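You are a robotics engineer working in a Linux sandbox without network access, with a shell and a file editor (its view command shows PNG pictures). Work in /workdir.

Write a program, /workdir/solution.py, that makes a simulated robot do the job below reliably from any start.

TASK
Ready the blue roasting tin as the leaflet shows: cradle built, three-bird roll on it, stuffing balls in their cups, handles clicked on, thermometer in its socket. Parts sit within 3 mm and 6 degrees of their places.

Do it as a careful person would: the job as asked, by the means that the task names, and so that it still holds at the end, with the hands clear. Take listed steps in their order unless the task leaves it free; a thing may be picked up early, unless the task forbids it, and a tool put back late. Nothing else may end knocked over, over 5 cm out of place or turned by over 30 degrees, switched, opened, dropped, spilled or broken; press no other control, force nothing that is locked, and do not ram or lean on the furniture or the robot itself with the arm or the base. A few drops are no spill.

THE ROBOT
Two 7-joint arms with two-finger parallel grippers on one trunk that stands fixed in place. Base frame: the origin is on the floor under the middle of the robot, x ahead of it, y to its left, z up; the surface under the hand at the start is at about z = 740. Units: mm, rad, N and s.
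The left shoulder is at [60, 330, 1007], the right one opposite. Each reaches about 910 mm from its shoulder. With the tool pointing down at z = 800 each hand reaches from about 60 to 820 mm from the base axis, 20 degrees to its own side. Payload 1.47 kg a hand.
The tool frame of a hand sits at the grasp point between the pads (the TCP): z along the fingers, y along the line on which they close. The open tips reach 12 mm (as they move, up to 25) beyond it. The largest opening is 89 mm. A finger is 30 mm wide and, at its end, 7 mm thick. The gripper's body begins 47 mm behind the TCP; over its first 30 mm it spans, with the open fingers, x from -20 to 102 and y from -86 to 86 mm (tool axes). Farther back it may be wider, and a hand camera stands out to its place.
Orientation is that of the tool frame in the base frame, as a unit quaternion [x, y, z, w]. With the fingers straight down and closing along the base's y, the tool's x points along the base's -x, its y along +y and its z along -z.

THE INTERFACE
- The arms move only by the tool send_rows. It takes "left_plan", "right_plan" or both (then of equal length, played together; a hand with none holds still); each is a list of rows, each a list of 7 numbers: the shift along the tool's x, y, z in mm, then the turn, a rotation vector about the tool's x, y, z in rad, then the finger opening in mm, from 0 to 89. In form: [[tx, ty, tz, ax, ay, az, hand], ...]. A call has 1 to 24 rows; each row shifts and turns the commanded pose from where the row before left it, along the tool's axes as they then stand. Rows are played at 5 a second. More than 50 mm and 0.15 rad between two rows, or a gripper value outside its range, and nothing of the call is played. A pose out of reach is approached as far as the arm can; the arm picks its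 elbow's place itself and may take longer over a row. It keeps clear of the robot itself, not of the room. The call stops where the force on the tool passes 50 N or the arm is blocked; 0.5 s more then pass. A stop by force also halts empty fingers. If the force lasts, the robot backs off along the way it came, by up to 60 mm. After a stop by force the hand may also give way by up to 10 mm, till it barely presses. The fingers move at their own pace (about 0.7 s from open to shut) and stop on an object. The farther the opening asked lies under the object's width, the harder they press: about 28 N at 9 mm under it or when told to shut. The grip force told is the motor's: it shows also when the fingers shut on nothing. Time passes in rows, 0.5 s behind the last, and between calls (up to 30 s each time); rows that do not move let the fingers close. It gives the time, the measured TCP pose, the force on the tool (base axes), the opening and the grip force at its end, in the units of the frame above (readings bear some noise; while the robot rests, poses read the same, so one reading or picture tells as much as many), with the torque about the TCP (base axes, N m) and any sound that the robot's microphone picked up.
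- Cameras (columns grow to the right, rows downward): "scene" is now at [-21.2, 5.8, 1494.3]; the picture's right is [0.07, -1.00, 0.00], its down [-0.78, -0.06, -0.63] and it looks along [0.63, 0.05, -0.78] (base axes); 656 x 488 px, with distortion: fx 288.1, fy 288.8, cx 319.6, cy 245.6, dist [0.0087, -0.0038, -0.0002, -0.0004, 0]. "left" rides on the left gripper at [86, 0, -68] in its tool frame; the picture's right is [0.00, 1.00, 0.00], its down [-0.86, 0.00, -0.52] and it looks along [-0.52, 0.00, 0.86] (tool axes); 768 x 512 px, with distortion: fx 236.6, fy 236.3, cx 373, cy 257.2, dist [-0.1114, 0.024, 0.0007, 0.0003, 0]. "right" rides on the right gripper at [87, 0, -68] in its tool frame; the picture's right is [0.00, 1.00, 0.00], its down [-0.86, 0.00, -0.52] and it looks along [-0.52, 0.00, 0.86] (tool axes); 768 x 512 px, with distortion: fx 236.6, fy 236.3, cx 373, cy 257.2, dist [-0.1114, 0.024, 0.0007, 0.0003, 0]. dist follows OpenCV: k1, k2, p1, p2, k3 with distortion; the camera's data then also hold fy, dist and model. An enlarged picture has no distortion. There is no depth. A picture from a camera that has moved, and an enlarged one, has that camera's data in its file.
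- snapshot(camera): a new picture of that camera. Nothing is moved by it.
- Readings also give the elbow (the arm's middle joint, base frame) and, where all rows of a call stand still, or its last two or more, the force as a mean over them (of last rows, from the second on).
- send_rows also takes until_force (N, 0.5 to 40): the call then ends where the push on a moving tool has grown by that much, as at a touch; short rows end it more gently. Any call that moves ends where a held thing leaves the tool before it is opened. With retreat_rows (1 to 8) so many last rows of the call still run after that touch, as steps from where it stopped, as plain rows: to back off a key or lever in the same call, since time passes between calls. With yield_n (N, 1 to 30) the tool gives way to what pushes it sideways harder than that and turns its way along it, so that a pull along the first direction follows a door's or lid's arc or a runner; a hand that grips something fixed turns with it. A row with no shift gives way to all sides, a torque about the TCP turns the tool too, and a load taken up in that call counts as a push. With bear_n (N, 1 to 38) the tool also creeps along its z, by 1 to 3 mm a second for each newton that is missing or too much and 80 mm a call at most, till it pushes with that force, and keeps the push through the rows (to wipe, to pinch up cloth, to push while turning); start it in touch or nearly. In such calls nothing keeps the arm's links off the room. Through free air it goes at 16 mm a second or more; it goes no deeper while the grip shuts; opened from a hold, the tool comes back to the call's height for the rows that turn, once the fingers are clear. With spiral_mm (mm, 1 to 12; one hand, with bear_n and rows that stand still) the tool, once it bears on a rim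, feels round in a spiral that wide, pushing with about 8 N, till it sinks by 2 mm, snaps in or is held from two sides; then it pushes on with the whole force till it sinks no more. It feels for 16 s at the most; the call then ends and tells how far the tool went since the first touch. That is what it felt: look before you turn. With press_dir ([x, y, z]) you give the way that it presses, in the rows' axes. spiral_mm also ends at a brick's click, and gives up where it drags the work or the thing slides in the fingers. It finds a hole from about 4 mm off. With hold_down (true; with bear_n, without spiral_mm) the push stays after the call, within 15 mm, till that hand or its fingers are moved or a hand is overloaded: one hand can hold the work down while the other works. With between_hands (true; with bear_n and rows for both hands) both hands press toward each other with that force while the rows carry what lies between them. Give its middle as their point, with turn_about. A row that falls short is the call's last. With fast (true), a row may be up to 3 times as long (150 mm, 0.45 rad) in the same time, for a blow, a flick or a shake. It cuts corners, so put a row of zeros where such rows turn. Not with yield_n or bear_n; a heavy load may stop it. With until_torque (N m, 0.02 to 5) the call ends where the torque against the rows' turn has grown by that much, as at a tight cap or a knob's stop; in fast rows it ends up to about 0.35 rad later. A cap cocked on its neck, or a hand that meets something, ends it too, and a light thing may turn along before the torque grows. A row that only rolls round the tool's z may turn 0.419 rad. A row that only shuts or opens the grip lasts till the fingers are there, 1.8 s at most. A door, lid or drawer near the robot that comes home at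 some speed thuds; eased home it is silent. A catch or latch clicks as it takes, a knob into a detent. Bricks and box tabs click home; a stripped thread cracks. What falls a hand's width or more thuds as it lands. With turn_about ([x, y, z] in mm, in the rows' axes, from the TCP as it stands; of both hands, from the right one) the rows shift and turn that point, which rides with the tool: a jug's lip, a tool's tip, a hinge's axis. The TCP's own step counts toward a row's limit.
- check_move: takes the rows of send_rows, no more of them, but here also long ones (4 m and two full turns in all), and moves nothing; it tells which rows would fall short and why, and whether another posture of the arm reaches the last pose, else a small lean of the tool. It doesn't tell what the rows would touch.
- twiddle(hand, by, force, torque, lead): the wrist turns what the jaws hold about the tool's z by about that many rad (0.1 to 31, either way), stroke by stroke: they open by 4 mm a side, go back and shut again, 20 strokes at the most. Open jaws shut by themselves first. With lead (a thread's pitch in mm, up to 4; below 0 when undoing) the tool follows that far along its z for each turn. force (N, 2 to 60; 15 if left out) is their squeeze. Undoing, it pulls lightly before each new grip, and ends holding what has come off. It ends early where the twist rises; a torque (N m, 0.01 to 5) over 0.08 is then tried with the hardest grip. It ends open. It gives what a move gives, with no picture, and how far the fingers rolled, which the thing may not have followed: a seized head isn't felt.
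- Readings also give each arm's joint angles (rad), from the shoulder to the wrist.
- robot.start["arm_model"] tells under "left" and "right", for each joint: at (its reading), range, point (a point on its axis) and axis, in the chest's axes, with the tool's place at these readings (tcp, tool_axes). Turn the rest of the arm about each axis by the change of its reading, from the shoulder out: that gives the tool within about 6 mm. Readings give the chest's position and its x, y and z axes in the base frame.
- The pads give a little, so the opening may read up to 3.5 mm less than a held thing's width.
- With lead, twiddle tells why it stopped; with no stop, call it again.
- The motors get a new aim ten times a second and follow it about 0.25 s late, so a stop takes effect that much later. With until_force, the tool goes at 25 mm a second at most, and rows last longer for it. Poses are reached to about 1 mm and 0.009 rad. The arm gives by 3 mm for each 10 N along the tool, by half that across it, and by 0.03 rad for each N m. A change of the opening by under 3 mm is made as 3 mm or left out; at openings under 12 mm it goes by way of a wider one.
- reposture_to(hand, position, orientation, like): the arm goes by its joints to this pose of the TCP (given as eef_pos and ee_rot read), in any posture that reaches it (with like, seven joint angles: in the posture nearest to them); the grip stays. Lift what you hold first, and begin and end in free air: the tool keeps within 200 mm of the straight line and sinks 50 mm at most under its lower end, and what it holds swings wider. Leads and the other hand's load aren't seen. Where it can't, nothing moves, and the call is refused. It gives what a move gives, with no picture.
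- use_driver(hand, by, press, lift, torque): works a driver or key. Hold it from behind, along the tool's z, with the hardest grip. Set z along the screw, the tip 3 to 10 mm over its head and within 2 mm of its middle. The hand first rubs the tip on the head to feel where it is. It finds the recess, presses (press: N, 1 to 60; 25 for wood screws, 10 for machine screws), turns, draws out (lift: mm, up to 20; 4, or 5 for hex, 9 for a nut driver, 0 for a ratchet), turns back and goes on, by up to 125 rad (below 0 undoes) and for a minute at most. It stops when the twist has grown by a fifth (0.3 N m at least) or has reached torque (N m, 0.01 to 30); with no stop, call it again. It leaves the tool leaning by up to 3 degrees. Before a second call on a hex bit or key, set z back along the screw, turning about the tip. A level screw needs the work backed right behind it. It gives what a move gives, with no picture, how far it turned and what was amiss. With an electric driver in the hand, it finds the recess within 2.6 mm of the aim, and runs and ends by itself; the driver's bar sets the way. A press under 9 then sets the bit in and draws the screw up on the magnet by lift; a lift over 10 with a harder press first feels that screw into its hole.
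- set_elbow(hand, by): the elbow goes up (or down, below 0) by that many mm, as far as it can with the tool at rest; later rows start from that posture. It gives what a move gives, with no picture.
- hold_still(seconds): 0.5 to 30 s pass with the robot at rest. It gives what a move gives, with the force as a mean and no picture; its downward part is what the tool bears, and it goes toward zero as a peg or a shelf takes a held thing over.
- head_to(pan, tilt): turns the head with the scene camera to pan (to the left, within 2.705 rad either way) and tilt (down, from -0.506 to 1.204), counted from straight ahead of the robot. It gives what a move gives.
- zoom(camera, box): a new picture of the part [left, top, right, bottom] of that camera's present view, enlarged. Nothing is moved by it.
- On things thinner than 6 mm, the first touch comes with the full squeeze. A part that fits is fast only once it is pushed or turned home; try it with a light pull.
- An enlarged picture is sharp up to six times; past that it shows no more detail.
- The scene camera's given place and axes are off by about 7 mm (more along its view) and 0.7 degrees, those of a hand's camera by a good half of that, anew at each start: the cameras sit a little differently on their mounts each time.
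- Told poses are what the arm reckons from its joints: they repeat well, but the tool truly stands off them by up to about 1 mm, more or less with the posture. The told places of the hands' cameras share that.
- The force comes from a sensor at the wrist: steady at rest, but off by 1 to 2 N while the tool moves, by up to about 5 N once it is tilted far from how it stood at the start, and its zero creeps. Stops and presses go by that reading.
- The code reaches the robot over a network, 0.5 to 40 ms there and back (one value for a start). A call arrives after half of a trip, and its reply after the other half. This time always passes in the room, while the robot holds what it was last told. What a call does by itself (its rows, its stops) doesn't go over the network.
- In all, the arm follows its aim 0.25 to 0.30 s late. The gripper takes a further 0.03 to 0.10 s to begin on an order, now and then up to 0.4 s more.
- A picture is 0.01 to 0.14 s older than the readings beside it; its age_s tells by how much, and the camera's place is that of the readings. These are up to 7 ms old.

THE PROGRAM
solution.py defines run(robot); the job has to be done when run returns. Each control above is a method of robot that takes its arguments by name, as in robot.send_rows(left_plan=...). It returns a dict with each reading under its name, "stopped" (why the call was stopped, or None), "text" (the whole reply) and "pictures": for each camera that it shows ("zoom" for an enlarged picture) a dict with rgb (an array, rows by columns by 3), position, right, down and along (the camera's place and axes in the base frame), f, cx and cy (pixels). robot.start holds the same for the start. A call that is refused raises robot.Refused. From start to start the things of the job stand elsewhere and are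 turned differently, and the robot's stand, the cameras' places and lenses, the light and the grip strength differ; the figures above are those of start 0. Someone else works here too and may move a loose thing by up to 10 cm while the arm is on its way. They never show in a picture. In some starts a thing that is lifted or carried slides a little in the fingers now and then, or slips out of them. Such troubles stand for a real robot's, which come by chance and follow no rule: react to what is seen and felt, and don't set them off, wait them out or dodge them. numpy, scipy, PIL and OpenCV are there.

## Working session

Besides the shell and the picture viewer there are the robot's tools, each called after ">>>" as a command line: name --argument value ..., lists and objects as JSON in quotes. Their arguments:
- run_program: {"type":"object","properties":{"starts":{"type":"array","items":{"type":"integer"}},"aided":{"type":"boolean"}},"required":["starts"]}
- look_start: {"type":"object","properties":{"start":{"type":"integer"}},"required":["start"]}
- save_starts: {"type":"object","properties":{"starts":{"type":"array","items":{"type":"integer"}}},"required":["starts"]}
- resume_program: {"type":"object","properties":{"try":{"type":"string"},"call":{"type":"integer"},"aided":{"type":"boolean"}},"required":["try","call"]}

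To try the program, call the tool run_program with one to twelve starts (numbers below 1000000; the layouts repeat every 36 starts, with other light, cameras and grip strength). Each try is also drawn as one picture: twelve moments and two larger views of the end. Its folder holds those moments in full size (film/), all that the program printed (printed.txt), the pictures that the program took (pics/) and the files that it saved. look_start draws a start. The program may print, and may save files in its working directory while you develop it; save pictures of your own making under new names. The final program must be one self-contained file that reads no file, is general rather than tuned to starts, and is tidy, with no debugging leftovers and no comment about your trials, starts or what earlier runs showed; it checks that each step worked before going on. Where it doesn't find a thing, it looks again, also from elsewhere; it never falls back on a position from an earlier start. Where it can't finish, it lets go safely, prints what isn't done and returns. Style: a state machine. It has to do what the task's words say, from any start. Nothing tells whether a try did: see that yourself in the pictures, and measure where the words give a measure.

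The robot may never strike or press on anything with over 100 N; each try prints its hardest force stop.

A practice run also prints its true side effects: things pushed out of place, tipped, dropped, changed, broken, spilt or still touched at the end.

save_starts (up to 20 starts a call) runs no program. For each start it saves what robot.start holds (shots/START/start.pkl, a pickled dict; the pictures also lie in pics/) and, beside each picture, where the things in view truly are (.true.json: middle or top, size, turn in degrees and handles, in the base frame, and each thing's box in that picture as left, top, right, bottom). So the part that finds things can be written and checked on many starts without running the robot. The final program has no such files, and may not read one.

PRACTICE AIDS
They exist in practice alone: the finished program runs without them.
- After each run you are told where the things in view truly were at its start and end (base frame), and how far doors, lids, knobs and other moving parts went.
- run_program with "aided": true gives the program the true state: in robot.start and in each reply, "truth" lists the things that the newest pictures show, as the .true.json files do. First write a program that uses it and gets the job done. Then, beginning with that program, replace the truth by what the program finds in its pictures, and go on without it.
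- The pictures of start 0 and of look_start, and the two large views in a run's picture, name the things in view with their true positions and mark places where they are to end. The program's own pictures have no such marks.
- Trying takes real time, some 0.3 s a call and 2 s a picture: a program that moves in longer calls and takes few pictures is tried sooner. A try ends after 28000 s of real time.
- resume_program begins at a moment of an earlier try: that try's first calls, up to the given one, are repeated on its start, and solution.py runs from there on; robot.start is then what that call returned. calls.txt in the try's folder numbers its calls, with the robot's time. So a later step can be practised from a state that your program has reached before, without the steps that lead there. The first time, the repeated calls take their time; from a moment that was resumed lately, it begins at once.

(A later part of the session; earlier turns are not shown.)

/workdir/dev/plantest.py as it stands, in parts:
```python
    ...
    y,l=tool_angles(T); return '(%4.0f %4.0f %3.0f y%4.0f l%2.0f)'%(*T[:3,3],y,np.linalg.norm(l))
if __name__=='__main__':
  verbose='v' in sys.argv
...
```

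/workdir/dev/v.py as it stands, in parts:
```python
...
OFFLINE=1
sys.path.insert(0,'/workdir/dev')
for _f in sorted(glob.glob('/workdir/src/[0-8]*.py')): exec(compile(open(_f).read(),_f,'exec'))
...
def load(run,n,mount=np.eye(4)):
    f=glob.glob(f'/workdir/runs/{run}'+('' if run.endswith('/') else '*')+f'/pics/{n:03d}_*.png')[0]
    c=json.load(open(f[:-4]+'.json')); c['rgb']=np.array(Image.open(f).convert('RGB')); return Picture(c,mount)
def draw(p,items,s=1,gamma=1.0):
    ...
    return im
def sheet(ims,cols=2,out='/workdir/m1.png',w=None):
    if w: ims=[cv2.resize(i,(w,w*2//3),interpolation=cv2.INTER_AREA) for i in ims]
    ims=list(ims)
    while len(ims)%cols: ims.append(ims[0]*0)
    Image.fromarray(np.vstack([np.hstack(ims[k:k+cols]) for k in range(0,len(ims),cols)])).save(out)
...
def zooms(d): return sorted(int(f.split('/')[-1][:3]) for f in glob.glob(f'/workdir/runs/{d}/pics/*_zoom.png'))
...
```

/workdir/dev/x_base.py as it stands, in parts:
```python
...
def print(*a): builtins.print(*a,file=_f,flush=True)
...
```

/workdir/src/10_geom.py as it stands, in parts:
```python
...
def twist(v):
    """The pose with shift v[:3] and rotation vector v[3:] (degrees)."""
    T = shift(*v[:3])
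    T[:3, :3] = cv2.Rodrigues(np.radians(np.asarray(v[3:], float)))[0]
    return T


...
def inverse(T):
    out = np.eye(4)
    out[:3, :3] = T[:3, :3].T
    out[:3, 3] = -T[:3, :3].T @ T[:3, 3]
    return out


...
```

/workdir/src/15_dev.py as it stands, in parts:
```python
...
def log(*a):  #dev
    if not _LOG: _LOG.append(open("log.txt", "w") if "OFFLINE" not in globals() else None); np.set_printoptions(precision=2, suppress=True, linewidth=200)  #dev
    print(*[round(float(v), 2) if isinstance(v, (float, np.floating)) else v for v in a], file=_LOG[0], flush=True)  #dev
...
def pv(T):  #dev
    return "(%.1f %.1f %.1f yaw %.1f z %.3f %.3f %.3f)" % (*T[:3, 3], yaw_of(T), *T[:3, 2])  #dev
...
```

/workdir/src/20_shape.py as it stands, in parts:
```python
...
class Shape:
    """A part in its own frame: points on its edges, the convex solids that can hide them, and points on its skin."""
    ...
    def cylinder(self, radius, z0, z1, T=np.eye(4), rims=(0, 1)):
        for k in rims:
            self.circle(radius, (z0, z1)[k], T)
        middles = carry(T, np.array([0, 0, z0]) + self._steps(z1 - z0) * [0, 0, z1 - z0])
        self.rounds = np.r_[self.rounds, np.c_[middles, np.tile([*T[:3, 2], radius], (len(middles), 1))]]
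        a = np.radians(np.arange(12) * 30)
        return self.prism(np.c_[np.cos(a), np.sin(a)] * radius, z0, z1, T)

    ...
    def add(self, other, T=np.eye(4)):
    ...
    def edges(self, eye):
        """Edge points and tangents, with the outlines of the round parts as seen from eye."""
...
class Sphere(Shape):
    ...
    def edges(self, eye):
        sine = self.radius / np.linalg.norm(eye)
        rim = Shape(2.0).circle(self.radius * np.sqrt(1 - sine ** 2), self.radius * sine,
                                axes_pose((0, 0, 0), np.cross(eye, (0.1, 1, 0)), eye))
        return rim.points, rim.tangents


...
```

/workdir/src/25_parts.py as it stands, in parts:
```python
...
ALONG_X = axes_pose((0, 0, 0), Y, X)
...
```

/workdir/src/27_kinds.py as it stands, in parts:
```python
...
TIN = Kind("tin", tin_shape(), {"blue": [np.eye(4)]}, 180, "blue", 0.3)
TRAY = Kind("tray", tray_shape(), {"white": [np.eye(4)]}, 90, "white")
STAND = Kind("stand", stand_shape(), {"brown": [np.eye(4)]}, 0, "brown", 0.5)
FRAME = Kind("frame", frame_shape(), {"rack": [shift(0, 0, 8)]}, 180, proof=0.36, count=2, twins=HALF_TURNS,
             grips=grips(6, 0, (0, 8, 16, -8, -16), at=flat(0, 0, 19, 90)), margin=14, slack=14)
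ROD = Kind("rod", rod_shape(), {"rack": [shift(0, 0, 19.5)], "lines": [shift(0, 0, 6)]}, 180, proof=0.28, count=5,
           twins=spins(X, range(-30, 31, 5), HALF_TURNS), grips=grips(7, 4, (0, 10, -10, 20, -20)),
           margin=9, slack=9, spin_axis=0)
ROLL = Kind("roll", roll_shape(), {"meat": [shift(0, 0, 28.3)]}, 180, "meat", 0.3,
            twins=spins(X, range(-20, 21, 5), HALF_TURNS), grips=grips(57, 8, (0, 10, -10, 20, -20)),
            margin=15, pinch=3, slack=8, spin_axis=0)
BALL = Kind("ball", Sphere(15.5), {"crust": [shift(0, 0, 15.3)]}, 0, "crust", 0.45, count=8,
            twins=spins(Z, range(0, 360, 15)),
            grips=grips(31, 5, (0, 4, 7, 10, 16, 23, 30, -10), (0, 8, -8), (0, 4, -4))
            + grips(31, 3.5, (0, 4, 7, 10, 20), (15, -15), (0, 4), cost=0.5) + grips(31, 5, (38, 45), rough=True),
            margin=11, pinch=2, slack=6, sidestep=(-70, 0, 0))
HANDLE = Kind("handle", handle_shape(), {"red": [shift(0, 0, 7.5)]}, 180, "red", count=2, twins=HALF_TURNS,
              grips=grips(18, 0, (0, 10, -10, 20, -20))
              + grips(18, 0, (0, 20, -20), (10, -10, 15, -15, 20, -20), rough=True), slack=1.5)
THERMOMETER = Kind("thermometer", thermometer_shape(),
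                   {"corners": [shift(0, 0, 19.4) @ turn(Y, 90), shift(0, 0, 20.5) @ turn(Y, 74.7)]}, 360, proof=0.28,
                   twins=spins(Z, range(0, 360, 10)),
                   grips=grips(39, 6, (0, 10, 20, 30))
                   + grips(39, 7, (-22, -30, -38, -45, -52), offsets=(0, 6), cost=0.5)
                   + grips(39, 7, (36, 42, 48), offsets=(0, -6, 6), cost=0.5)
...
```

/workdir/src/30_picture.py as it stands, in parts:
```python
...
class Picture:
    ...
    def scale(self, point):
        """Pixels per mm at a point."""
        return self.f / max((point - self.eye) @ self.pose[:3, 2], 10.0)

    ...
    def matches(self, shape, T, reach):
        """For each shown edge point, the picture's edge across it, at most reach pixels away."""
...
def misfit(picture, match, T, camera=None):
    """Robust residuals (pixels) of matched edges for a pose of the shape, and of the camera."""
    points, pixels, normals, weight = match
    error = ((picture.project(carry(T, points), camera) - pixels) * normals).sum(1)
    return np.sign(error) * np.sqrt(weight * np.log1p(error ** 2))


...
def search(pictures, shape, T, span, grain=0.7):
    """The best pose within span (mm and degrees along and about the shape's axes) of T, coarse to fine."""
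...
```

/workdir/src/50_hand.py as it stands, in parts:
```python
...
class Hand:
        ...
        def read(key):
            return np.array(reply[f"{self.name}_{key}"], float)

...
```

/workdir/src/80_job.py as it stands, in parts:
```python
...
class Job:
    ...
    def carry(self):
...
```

```bash
cd /workdir && cat > dev/lg.py <<'EOF'
import sys,glob,re
# lg.py RUN from to [grep]
d=sorted(glob.glob(f'/workdir/runs/{sys.argv[1]}*'))[0]
L=open(d+'/log.txt').read().split('\n')
a=int(sys.argv[2]) if len(sys.argv)>2 else 0; b=int(sys.argv[3]) if len(sys.argv)>3 else len(L)
pat=sys.argv[4] if len(sys.argv)>4 else ''
for i,l in list(enumerate(L))[a:b]:
    if pat and not re.search(pat,l): continue
    l=re.sub(r'\s+',' ',l).replace('[ ','[').replace(' ]',']').replace(' z 0.000 0.000 1.000','').replace('-0.000','0').replace('0.000','0')
    if 'q' not in sys.argv[5:]: l=re.sub(r' q \[[^\]]*\]','',l)
    print(i,l[:330])
EOF
python3 dev/lg.py 009 0 400 '^(==|mount|  fit|move|held|  in hand|seat|placed|room|tin |SET|REF)' | head -90; tail -3 runs/009*/calls.txt | cut -c1-200
```

```text
2 == START
11 room (274.3 529.7 740.0 yaw 0.0) 0.91 leaflet (870.0 107.8 740.0 yaw -0.4) 0.87
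12 tin blue [0.59]
13 tin (653.1 74.8 740.0 yaw -90.2)
14 == CALIBRATE
19  fit tin (670.5 60.1 751.2 yaw -89.9 z -0.007 0.002 1.000) moved [14.68 17.42 11.19 0.38 -0.14 0.28] proof 0.77
23  fit tin (665.2 65.1 749.1 yaw -90.1 z 0.004 -0.009 1.000) moved [9.68 12.11 9.06 -0.21 0.5 0.06] proof 0.72
28  fit tin (665.8 60.3 743.7 yaw -89.9 z -0.007 -0.006 1.000) moved [14.49 12.76 3.65 0.41 0.34 0.27] proof 0.48
32  fit tin (665.4 62.8 751.7 yaw -89.9 z -0.001 0.004 1.000) moved [12.01 12.3 11.74 0.07 -0.25 0.3] proof 0.76
33 mount left [2. -2.32 11.6 -0.27 0.18 -0.06] (664.7 59.6 740.1 yaw -89.8 z -0.001 0.003 1.000) [np.float64(0.7724274528419166), np.float64(0.7266422651600354), np.float64(0.753718117153783), np.float64(0.7647345703621553)]
40  fit tin (665.6 62.3 743.0 yaw -89.8 z 0.003 0.002 1.000) moved [-2.73 0.91 2.91 -0.23 0.05 -0.03] proof 0.8
45  fit tin (662.8 59.9 742.8 yaw -90.0 z 0.001 0.004 1.000) moved [-0.37 -1.89 2.77 -0.12 -0.06 -0.23] proof 0.68
49  fit tin (667.8 59.3 742.1 yaw -89.9 z -0.015 -0.004 1.000) moved [0.28 3.08 2.04 0.8 0.42 -0.11] proof 0.67
53  fit tin (663.8 61.1 743.7 yaw -89.9 z 0.006 0 1.000) moved [-1.56 -0.86 3.67 -0.43 0.16 -0.13] proof 0.69
54 mount right [1.6 0.09 4.44 0.24 0.09 0.08] (665.9 59.7 739.2 yaw -89.9 z 0.001 0 1.000) [np.float64(0.7989545715631051), np.float64(0.6821385312778628), np.float64(0.6711692868990765), np.float64(0.6925085712784573)]
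58  fit tin (654.5 75.0 739.2 yaw -89.9 z 0.001 0 1.000) moved [-15.25 -11.34 0. 0. 0. 0.08] proof 0.59
59 mount scene [4.12 -3.2 -2.56 0.2 0.67 -0.15]
60 == SURVEY
67 room (280.7 515.1 740.0 yaw 0.0) 0.92 leaflet (883.2 89.9 740.0 yaw -0.0) 0.9
92 == CHOOSE
94 move left frame (570.4 269.3 791.7 yaw -5.4 z 0 0 -1.000) -> (666.1 -35.3 785.8 yaw 0.1 z -0.001 0 -1.000) True
95 == AIM
102  fit frame (570.4 269.3 748.7 yaw 84.5 z -0.008 0.002 1.000) moved [0.02 -0.04 0.66 -0.48 0.06 -0.04] proof 0.64
103 == GRASP
110 held [1.32 -2.58 -1.66 0.54 -0.79 179.96]
112  fit frame (570.4 266.6 748.8 yaw 84.7 z -0.002 0.021 1.000) moved [-3.9 -0.12 0.22 0.24 0.91 0.17] proof 0.85
113  in hand [1.63 0.63 -1.84 0.16 0.64 179.79]
114 == LIFT
118  fit frame (569.7 266.8 799.4 yaw 84.7 z 0.001 0.020 1.000) moved [-3.9 0.27 0.35 0.44 0.88 0.21] proof 0.8
119  in hand [1.39 0.66 -1.97 -0.15 0.59 179.75]
120 == CARRY
125  fit tin (663.8 59.8 739.9 yaw -89.7 z -0.001 0.001 1.000) moved [-0.08 -2.07 -0.1 0.08 -0.07 0.21] proof 0.75
127  fit frame (665.5 -37.5 794.2 yaw 90.8 z -0.003 0.006 1.000) moved [-3.94 0.83 0.26 -0.18 0.43 0.85] proof 0.65
128  in hand [0.35 1.04 -1.88 0.82 -0.11 179.11]
129 == SEAT
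140  fit frame (663.5 -35.4 768.4 yaw 90.7 z -0.002 0.021 1.000) moved [-3.97 0.63 1.37 0.21 0.95 0.18] proof 0.73
141  in hand [0.85 0.68 -2.98 0.2 0.69 179.78]
143  fit tin (663.9 59.8 739.9 yaw -89.7 z -0.002 0.002 1.000) moved [-0.03 0.02 -0.09 0.14 -0.11 0.] proof 0.72
146 seat height 1.66
147 == RELEASE
155 == CHECK
158  fit tin (663.8 59.8 739.8 yaw -89.7 z -0.001 0.002 1.000) moved [-0.02 -0.03 -0.19 0.08 -0.13 -0.02] proof 0.71
159  fit frame (664.5 -35.7 744.9 yaw -89.4 z -0.009 0.008 1.000) moved [0.58 0.27 1.86 0.43 -0.32 0.37] proof 0.73
160 placed frame [0.58 0.27 1.86 0.43 -0.32 0.37]
161 == CHOOSE
163 move left frame (574.9 317.0 791.7 yaw -5.4 z 0 0 -1.000) -> (663.3 155.0 786.3 yaw 0.3 z 0.001 -0.002 -1.000) True
164 == AIM
171  fit frame (574.0 315.3 747.2 yaw 84.8 z -0.002 0.004 1.000) moved [-1.77 0.74 -0.75 -0.16 0.2 0.23] proof 0.65
172 == GRASP
179 held [-0.37 0.23 0.38 -0.6 -0.12 -179.97]
181  fit frame (574.7 316.0 748.2 yaw 85.3 z -0.006 0.009 1.000) moved [-0.77 -0.73 1.36 -0.16 0.16 0.5] proof 0.85
182  in hand [0.23 0.87 -0.98 0.84 0.37 179.52]
183 == LIFT
187  fit frame (574.3 316.6 798.4 yaw 85.5 z -0.003 0.006 1.000) moved [-0.89 -0.23 1.12 0.06 0.08 0.73] proof 0.82
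188  in hand [-0.11 1.06 -0.74 0.5 0.25 179.3]
189 == CARRY
194  fit tin (665.1 59.6 740.4 yaw -89.7 z -0.003 0.005 1.000) moved [0.23 1.29 0.45 0.19 -0.29 0.01] proof 0.73
196  fit frame (662.9 155.6 793.8 yaw 90.7 z -0.001 0.006 1.000) moved [-0.88 0.3 1.76 0.37 0.08 0.69] proof 0.66
197  in hand [-0.41 1.04 -1.38 0.01 0.26 179.34]
198 == SEAT
209  fit frame (664.3 154.5 767.7 yaw 90.6 z 0 0.007 1.000) moved [-0.94 0.3 1.24 0.4 0.15 0.65] proof 0.62
210  in hand [-0.38 1.05 -0.85 -0.02 0.36 179.38]
212  fit tin (665.0 59.8 740.4 yaw -89.7 z -0.003 0.005 1.000) moved [-0.2 -0.07 0.35 0.14 -0.29 0.03] proof 0.71
215 seat height 0.18
216 == RELEASE
224 == CHECK
227  fit tin (664.9 59.6 740.5 yaw -89.7 z -0.004 0.006 1.000) moved [0.22 -0.17 0.48 0.2 -0.33 0.01] proof 0.71
228  fit frame (665.9 154.1 745.0 yaw -89.8 z -0.009 0.009 1.000) moved [0.5 1.53 2.04 0.33 -0.17 -0.08] proof 0.78
229 placed frame [0.5 1.53 2.04 0.33 -0.17 -0.08]
230 == CHOOSE
232 move left rod (741.9 371.5 780.2 yaw -94.6 z 0 0 -1.000) -> (664.7 59.9 789.8 yaw -89.7 z 0.004 -0.006 -1.000) True
233 == AIM
240  fit rod (742.3 370.1 759.5 yaw 85.6) moved [-1.32 -0.49 0.04 0. 0.02 0.21] proof 0.58
241 == GRASP
248 held [0.7 0.65 0.03 0.66 -0.41 179.92]
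250  fit rod (743.1 369.9 758.5 yaw 85.5 z -0.001 -0.003 1.000) moved [-0.7 -0.2 -0.87 0. -0.29 0.01] proof 0.58
251  in hand [1.51 0.45 0.89 0.21 -0.41 179.91]
252 == LIFT
256  fit rod (742.6 369.3 809.0 yaw 85.5 z -0.002 -0.006 1.000) moved [-0.75 -0.11 -0.67 -0. -0.51 -0.] proof 0.55
257  in hand [1.64 0.53 0.7 -0.14 -0.41 179.92]
258 == CARRY
264  fit tin (665.0 59.8 740.1 yaw -89.7 z 0 0.002 1.000) moved [-0.23 0.1 0.13 -0.01 -0.13 -0.03] proof 0.71
266  fit rod (664.5 59.5 818.4 yaw 90.5 z -0.003 0.015 1.000) moved [-0.3 0.05 0.07 -0. 0. 0.19] proof 0.57
267  in hand [1. 0.69 -0.04 0.66 -0.4 179.73]
268 == SEAT
279  fit rod (664.6 60.3 783.7 yaw 90.7 z -0.004 0.002 1.000) moved [-0.47 0.37 -0.11 -0. -0.31 0.38] proof 0.58
280  in hand [1.29 1.02 0.13 0.17 -0.4 179.54]
282  fit tin (664.9 59.9 740.2 yaw -89.7 z 0 0.005 1.000) moved [-0.09 -0.09 0.22 -0. -0.29 -0.02] proof 0.7
285 seat height 1.52
286 == RELEASE
111 163.6 s send_rows
112 163.6 s zoom
113 163.7 s zoom
```

```bash
cd /workdir && python3 dev/lg.py 009 96 155 '^(play|    [lr] |==|seat)' q | cut -c1-260
```

```text
96 play 16 {}
97  l t 74.1 [565.2 221.7 860.8] e [-0.67 2.83 0.87 -0.25 -0.33 -0.37] F [-0.1 0.6 0.2] M [-0.1 -0.02 -0.01] gap 19.5 0.1 q [0.16 0.28 0.05 2. -0.01 0.86 0.13] left joints allow a turn about the tool's z of: [3.316, -3.665]
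99 play 6 {}
100  l t 75.9 [569.2 266.9 860.8] e [-0.96 2.46 0.87 -0.25 -0.33 0.09] F [-0.2 0.3 0.3] M [-0.04 -0.03 -0.01] gap 19.5 0.1 q [0.1 0.27 0.03 2.02 -0. 0.86 0.03] left joints allow a turn about the tool's z of: [3.142, -3.142]
103 == GRASP
104 play 6 {}
105  l t 78.1 [568.2 267.1 823.1] e [-1.38 2.46 1.22 -0.5 -0.34 0.04] F [0. 0.5 0.3] M [-0.08 0. -0.01] gap 19.5 0.0 q [0.09 0.33 0.03 2.06 0. 0.75 0.02] left joints allow a turn about the tool's z of: [3.665, -3.665]
106 play 7 {'until_force': 5}
107  l t 80.1 [568.3 266.6 790.5] e [-1.51 2.91 1.82 -0.5 -0.34 0.04] F [0. 0.6 0.3] M [-0.09 -0.01 -0.01] gap 19.5 0.0 q [0.09 0.4 0.03 2.07 0. 0.67 0.02] left joints allow a turn about the tool's z of: [3.665, -3.665]
108 play 1 {}
109  l t 81.0 [568.5 266.9 790.7] e [-1.34 2.59 1.62 -0.5 -0.34 0.04] F [0.1 0.8 0.6] M [-0.07 0.02 -0.01] gap 6.1 27.6 q [0.09 0.4 0.03 2.07 0. 0.67 0.02] left joints allow a turn about the tool's z of: [3.665, -3.665]
114 == LIFT
115 play 6 {}
116  l t 83.0 [568.4 266.8 840.6] e [-1.43 2.7 1.72 -0.5 -0.34 0.04] F [-0.1 0.7 -0.8] M [-0.11 -0.01 -0.01] gap 6.1 27.3 q [0.09 0.3 0.03 2.05 0. 0.79 0.02] left joints allow a turn about the tool's z of: [3.665, -3.665]
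120 == CARRY
122 play 14 {}
123  l t 86.9 [665. -37.6 835.7] e [-1.07 2.3 0.1 -0.37 -0.27 0.06] F [-0.2 0.3 -0.4] M [-0.05 -0.04 -0.01] gap 6.1 27.4 q [0.51 1.07 0.08 0.78 -0.06 1.3 0.56] left joints allow a turn about the tool's z of: [3.84, -2.618]
129 == SEAT
131 play 4 {}
132  l t 88.7 [660.9 -37.3 809.6] e [-1.74 2.15 -0.56 -0.61 -0.08 -0.19] F [-0.1 0.6 -0.5] M [-0.09 -0.01 -0.01] gap 6.1 28.0 q [0.51 1.05 0.08 0.9 -0.06 1.19 0.58] left joints allow a turn about the tool's z of: [3.84, -2.618]
133 play 2 {}
134  l t 89.7 [663.5 -35.2 809.6] e [-0.88 2.2 -0.56 -0.5 -0.2 -0.19] F [-0.3 0.4 -0.6] M [-0.07 -0.04 -0.01] gap 6.1 28.0 q [0.51 1.05 0.08 0.88 -0.06 1.2 0.57] left joints allow a turn about the tool's z of: [3.84, -2.618]
135 play 2 {}
136  l t 90.6 [662.4 -35.4 809.1] e [-1.11 2.45 -0.06 -0.5 -0.08 -0.19] F [0. 0.3 -0.4] M [-0.04 0. -0.01] gap 6.1 27.3 q [0.51 1.05 0.08 0.9 -0.06 1.19 0.57] left joints allow a turn about the tool's z of: [3.84, -2.618]
137 play 2 {}
138  l t 91.6 [662.5 -35.4 809.1] e [-1.25 2.71 -0.06 -0.5 -0.08 -0.19] F [-0.1 0.4 -0.6] M [-0.06 -0.01 -0.01] gap 6.1 26.8 q [0.51 1.05 0.08 0.89 -0.06 1.19 0.57] left joints allow a turn about the tool's z of: [3.84, -2.618]
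144 play 21 {'until_force': 3}
145  l t 96.8 [662.9 -35.4 786.7] e [-0.85 2.71 -2.66 -0.5 -0.08 -0.19] F [-0.3 0.4 0.3] M [-0.06 -0.06 -0.01] gap 6.1 27.4 q [0.51 1.08 0.07 0.91 -0.06 1.15 0.57] stopped in row 21 (left hand): the force on the tool changed by as much as was asked; the comman
146 seat height 1.66
147 == RELEASE
149 play 1 {}
150  l t 97.7 [662.9 -35.4 786.8] e [-0. 0. -0.1 0. 0. 0.] F [-0.2 0.6 0.4] M [-0.09 -0.03 0.] gap 19.9 0.2 q [0.51 1.08 0.07 0.91 -0.06 1.15 0.57] left joints allow a turn about the tool's z of: [3.84, -2.618]
151 play 5 {}
152  l t 99.2 [662.9 -35.3 811.7] e [-0. 0.15 0. 0. 0. 0.] F [0. 0.5 0.3] M [-0.08 0.01 -0.02] gap 19.9 0.1 q [0.51 1.05 0.07 0.89 -0.06 1.2 0.57] left joints allow a turn about the tool's z of: [3.84, -2.618]
153 play 6 {}
154  l t 101.0 [662.9 -35.2 857.3] e [-0. 0.51 -0.6 0. 0. 0.] F [-0.2 0.4 0.1] M [-0.06 -0.02 -0.01] gap 19.9 0.1 q [0.51 1.02 0.07 0.82 -0.06 1.3 0.57] left joints allow a turn about the tool's z of: [3.84, -2.618]
```

```bash
cd /workdir && cat > dev/fits.py <<'EOF'
import sys; sys.path.insert(0,'/workdir/dev')
import v; v.log=lambda *a:None
from v import *
import os
KINDS={k.name:k for k in (TIN,FRAME,ROD,ROLL,BALL,HANDLE,THERMOMETER,STAND,TRAY)}
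def rundir(r): return os.path.basename(sorted(glob.glob(f'/workdir/runs/{r}*'))[0])
def fits(r): return pickle.load(open(f'/workdir/runs/{rundir(r)}/fits.pkl','rb'))
def pic(r,n,pose=None):
    d=rundir(r); p=load(d+'/',zooms(d)[n])
    if pose is not None: p.pose=pose
    return p
if __name__=='__main__':
    # fits.py RUN W COLS zoomnumbers...
    r=sys.argv[1]; F=fits(r); ims=[]
    for a in sys.argv[4:]:
        n=int(a.rstrip('x')); items=[]; p=pic(r,n)
        for name,nums,poses,T,proof in F:
            if n in nums: p.pose=poses[nums.index(n)]; items.append((KINDS[name].shape,T))
        im=draw(p,[] if a.endswith('x') else items[-3:],max(1,int(sys.argv[2])/768),0.75); cv2.putText(im,a,(5,25),0,0.8,(255,255,255),2); ims.append(cv2.resize(im,(int(sys.argv[2]),int(sys.argv[2])*2//3),interpolation=cv2.INTER_AREA))
    if os.path.exists('/workdir/m1.png'): os.remove('/workdir/m1.png')
    sheet(ims,int(sys.argv[3]))
EOF
python3 dev/lg.py 009 233 300 'zoom' | tr '\n' ';'; python3 dev/lg.py 009 95 145 'zoom' | tr '\n' ';'; grep -n "stopped in" runs/009*/log.txt | head -1 | cut -c200-700;  python3 dev/lg.py 009 0 6
```

```text
236  zoom 41 [0, 0, 576, 384];239  zoom 42 [77, 0, 655, 385];249  zoom 43 [24, 0, 693, 446];255  zoom 44 [24, 0, 693, 446];263  zoom 45 [43, 0, 702, 439];265  zoom 46 [24, 0, 693, 446];278  zoom 47 [24, 0, 693, 446];281  zoom 48 [41, 0, 704, 442];295  zoom 49 [43, 0, 702, 439];296  zoom 50 [112, 26, 619, 363];98  zoom 21 [0, 120, 462, 428];101  zoom 22 [118, 119, 581, 428];111  zoom 23 [15, 157, 548, 512];117  zoom 24 [15, 157, 548, 512];124  zoom 25 [1, 0, 583, 387];126  zoom 26 [15, 157, 548, 512];139  zoom 27 [15, 157, 548, 512];142  zoom 28 [21, 0, 652, 420];t hand): the force on the tool changed by as much as was asked; the commanded pose now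 lies on the row's line, as far along as the tool got left joints allow a turn about the tool's z of: [3.84, -2.618] | stopped in row 21 (left hand): the force on the tool changed by as much as was asked; the commanded pose now lies on the row's line, as far along as the tool got
0  l t 0.0 [293.9 507.4 1121.6] e 0 F [0. 0. 0.] M [0. 0. 0.] gap 88.8 0.1 
1  r t 0.0 [455.5 -296.7 1017.8] e 0 F [0. 0. 0.] M [0. 0. 0.] gap 88.8 0.0 
2 == START
3  l t 3.6 [229.7 360.1 1199.8] e [63.75 -147.43 -78.33 -0.18 0.54 179.88] F [0.1 0. -0.1] M [0. 0.02 0.] gap 88.8 0.0 
4  r t 6.8 [260.4 -449.9 1170.] e [195.41 -152.81 -152.2 0. -0.18 -179.89] F [0. -0.2 0.] M [0.03 -0.01 -0.01] gap 88.8 0.1 
5  zoom 0 [368, 254, 571, 405]
```

```bash
cd /workdir && python3 dev/fits.py 009 900 2 22 27 42 47
```

```text
(no output)
```

View /workdir/m1.png

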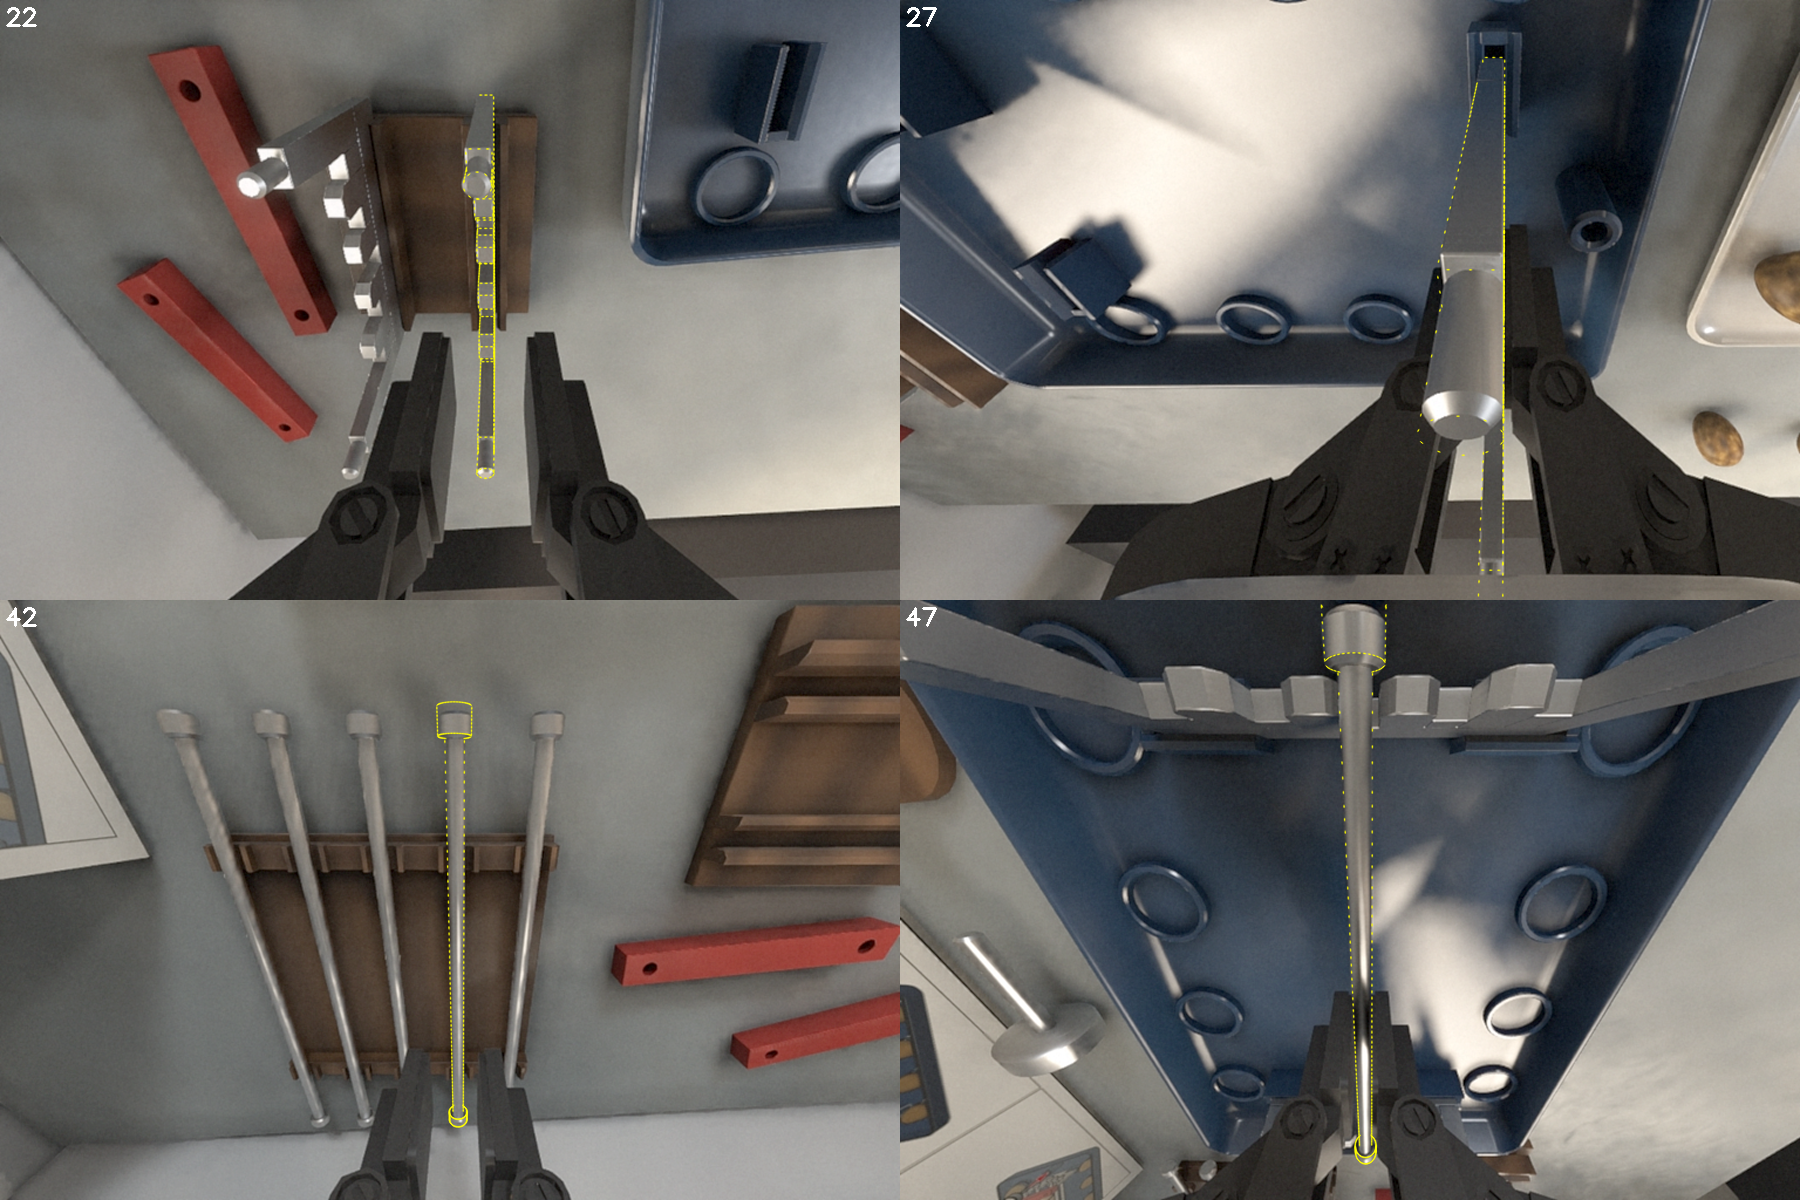

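```bash
cd /workdir && python3 -c "
import json
seen=set()
for k in (0,8,5,7):
  for f in ('scene','left','right'):
    for x in json.load(open(f'shots/{k}/pics/000_{f}.true.json'))['things']:
        if x['name'] not in seen: seen.add(x['name']); print(x['name'],x['size'],x['foot_top_z'],x['centre'])
"; python3 dev/lg.py 009 246 249 | cut -c1-200
cat > dev/parfit.py <<'EOF'
from fits import *
def parfit(make,p0,groups,free=(1,1,1,1,1,1),prior=None):
    """groups: list of (pictures,T). make(params)->Shape with the same number of points for all params"""
    p=np.array(p0,float); Ts=[T for _,T in groups]; free=np.array(free,bool); nf=free.sum()
    for reach in (2.5,1.5,1.0,0.7):
        sh=make(p); data=[]
        for (pics,_),T in zip(groups,Ts):
            g=[]
            for q in pics:
                pts,px,n,w=q.matches(sh,T,max(1.5,reach*q.scale(T[:3,3]))); eye=carry(inverse(T),q.eye)
                allp=sh.edges(eye)[0]; idx=cKDTree(allp).query(pts)[1]
                J=[]
                for k in range(len(p)):
                    d=p.copy(); d[k]+=0.01; e=make(d).edges(eye)[0]; J.append((e-allp)[idx]/0.01 if len(e)==len(allp) else pts*0)
                g.append((q,pts,np.array(J),px,n,w))
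            data.append(g)
        def pose(T,x):
            v=np.zeros(6); v[free]=x; return T@twist(v)
        def res(x):
            dp=x[:len(p)]; out=[0.3*dp]
            for i,(g,T) in enumerate(zip(data,Ts)):
                xi=x[len(p)+nf*i:][:nf]; out.append(0.3*xi)
                for q,pts,J,px,n,w in g: out.append(misfit(q,(pts+np.tensordot(dp,J,1),px,n,w),pose(T,xi)))
            return np.concatenate(out)
        x=least_squares(res,np.zeros(len(p)+nf*len(Ts)),method='lm').x
        p=p+x[:len(p)]; Ts=[pose(T,x[len(p)+nf*i:][:nf]) for i,T in enumerate(Ts)]
    return p,Ts
def groups_of(r,name,nums=None):
    return [([pic(r,n,P) for n,P in zip(ns,poses)],T) for nm,ns,poses,T,proof in fits(r) if nm==name and (nums is None or ns[0] in nums)]
EOF
cat > /tmp/t4.py <<'EOF'
import sys; sys.path.insert(0,'/workdir/dev')
from parfit import *
def rod(p):
    r,R,a,b=p
    s = Shape(3.0).cylinder(r, -a, a, ALONG_X, rims=()); s.spacing=1.0
    return s.cylinder(R, a, b, ALONG_X).cylinder(R, -b, -a, ALONG_X)
G=groups_of('009','rod')
p,Ts=parfit(rod,[3.2,5.8,100.4,106.7],G,(1,1,1,0,1,1)); print(p); [print(pv(T)) for T in Ts]
sheet([draw(G[0][0][0],[(rod(p),Ts[0])],2,0.7)[50:562,600:1368],draw(G[-2][0][0],[(rod(p),Ts[-2])],2,0.7)[:512,400:1168],draw(G[-1][0][0],[(rod(p),Ts[-1])],2,0.7)[:512,400:1168],draw(G[1][0][0],[(rod(p),Ts[1])],2,0.7)[:512,400:1168]],2)
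EOF
rm m1.png; python3 /tmp/t4.py
```

```text
blue roasting tin [300.0, 220.0, 36.0] [740.0, 776.0] [665.0, 60.0, 758.0]
cradle frame [6.0, 116.0, 87.0] [748.0, 835.0] [574.0, 318.0, 791.0]
cradle rod [217.0, 12.0, 12.0] [752.0, 767.0] [710.0, 375.0, 759.0]
three-bird roll [155.0, 58.0, 58.0] [738.0, 807.0] [734.0, -254.0, 772.0]
stuffing ball [32.0, 30.0, 31.0] [744.0, 775.0] [621.0, -170.0, 759.0]
246 play 1 {}
247  l t 142.1 [743. 370.8 780.3] e [-0.7 -0.65 -0.03 -0.26 -0.42 0.08] F [-0.8 0.7 0.6] M [-0.09 -0.05 -0.04] gap 6.7 27.9 left joints allow a turn about the tool's z of: [1.571, -5.061]
248 held [0.7 0.65 0.03 0.66 -0.41 179.92]
[  3.07   5.8  100.99 106.31]
(742.2 370.9 760.8 yaw 85.6 z -0.000 -0.002 1.000)
(743.0 370.1 758.1 yaw 85.5 z -0.002 -0.010 1.000)
(742.5 369.5 808.3 yaw 85.7 z -0.002 -0.008 1.000)
(664.7 60.9 819.5 yaw 90.3 z -0.004 0.048 0.999)
(665.2 61.1 783.6 yaw 90.4 z -0.004 0.026 1.000)
(665.4 55.5 762.4 yaw -89.4 z 0.000 -0.134 0.991)
```

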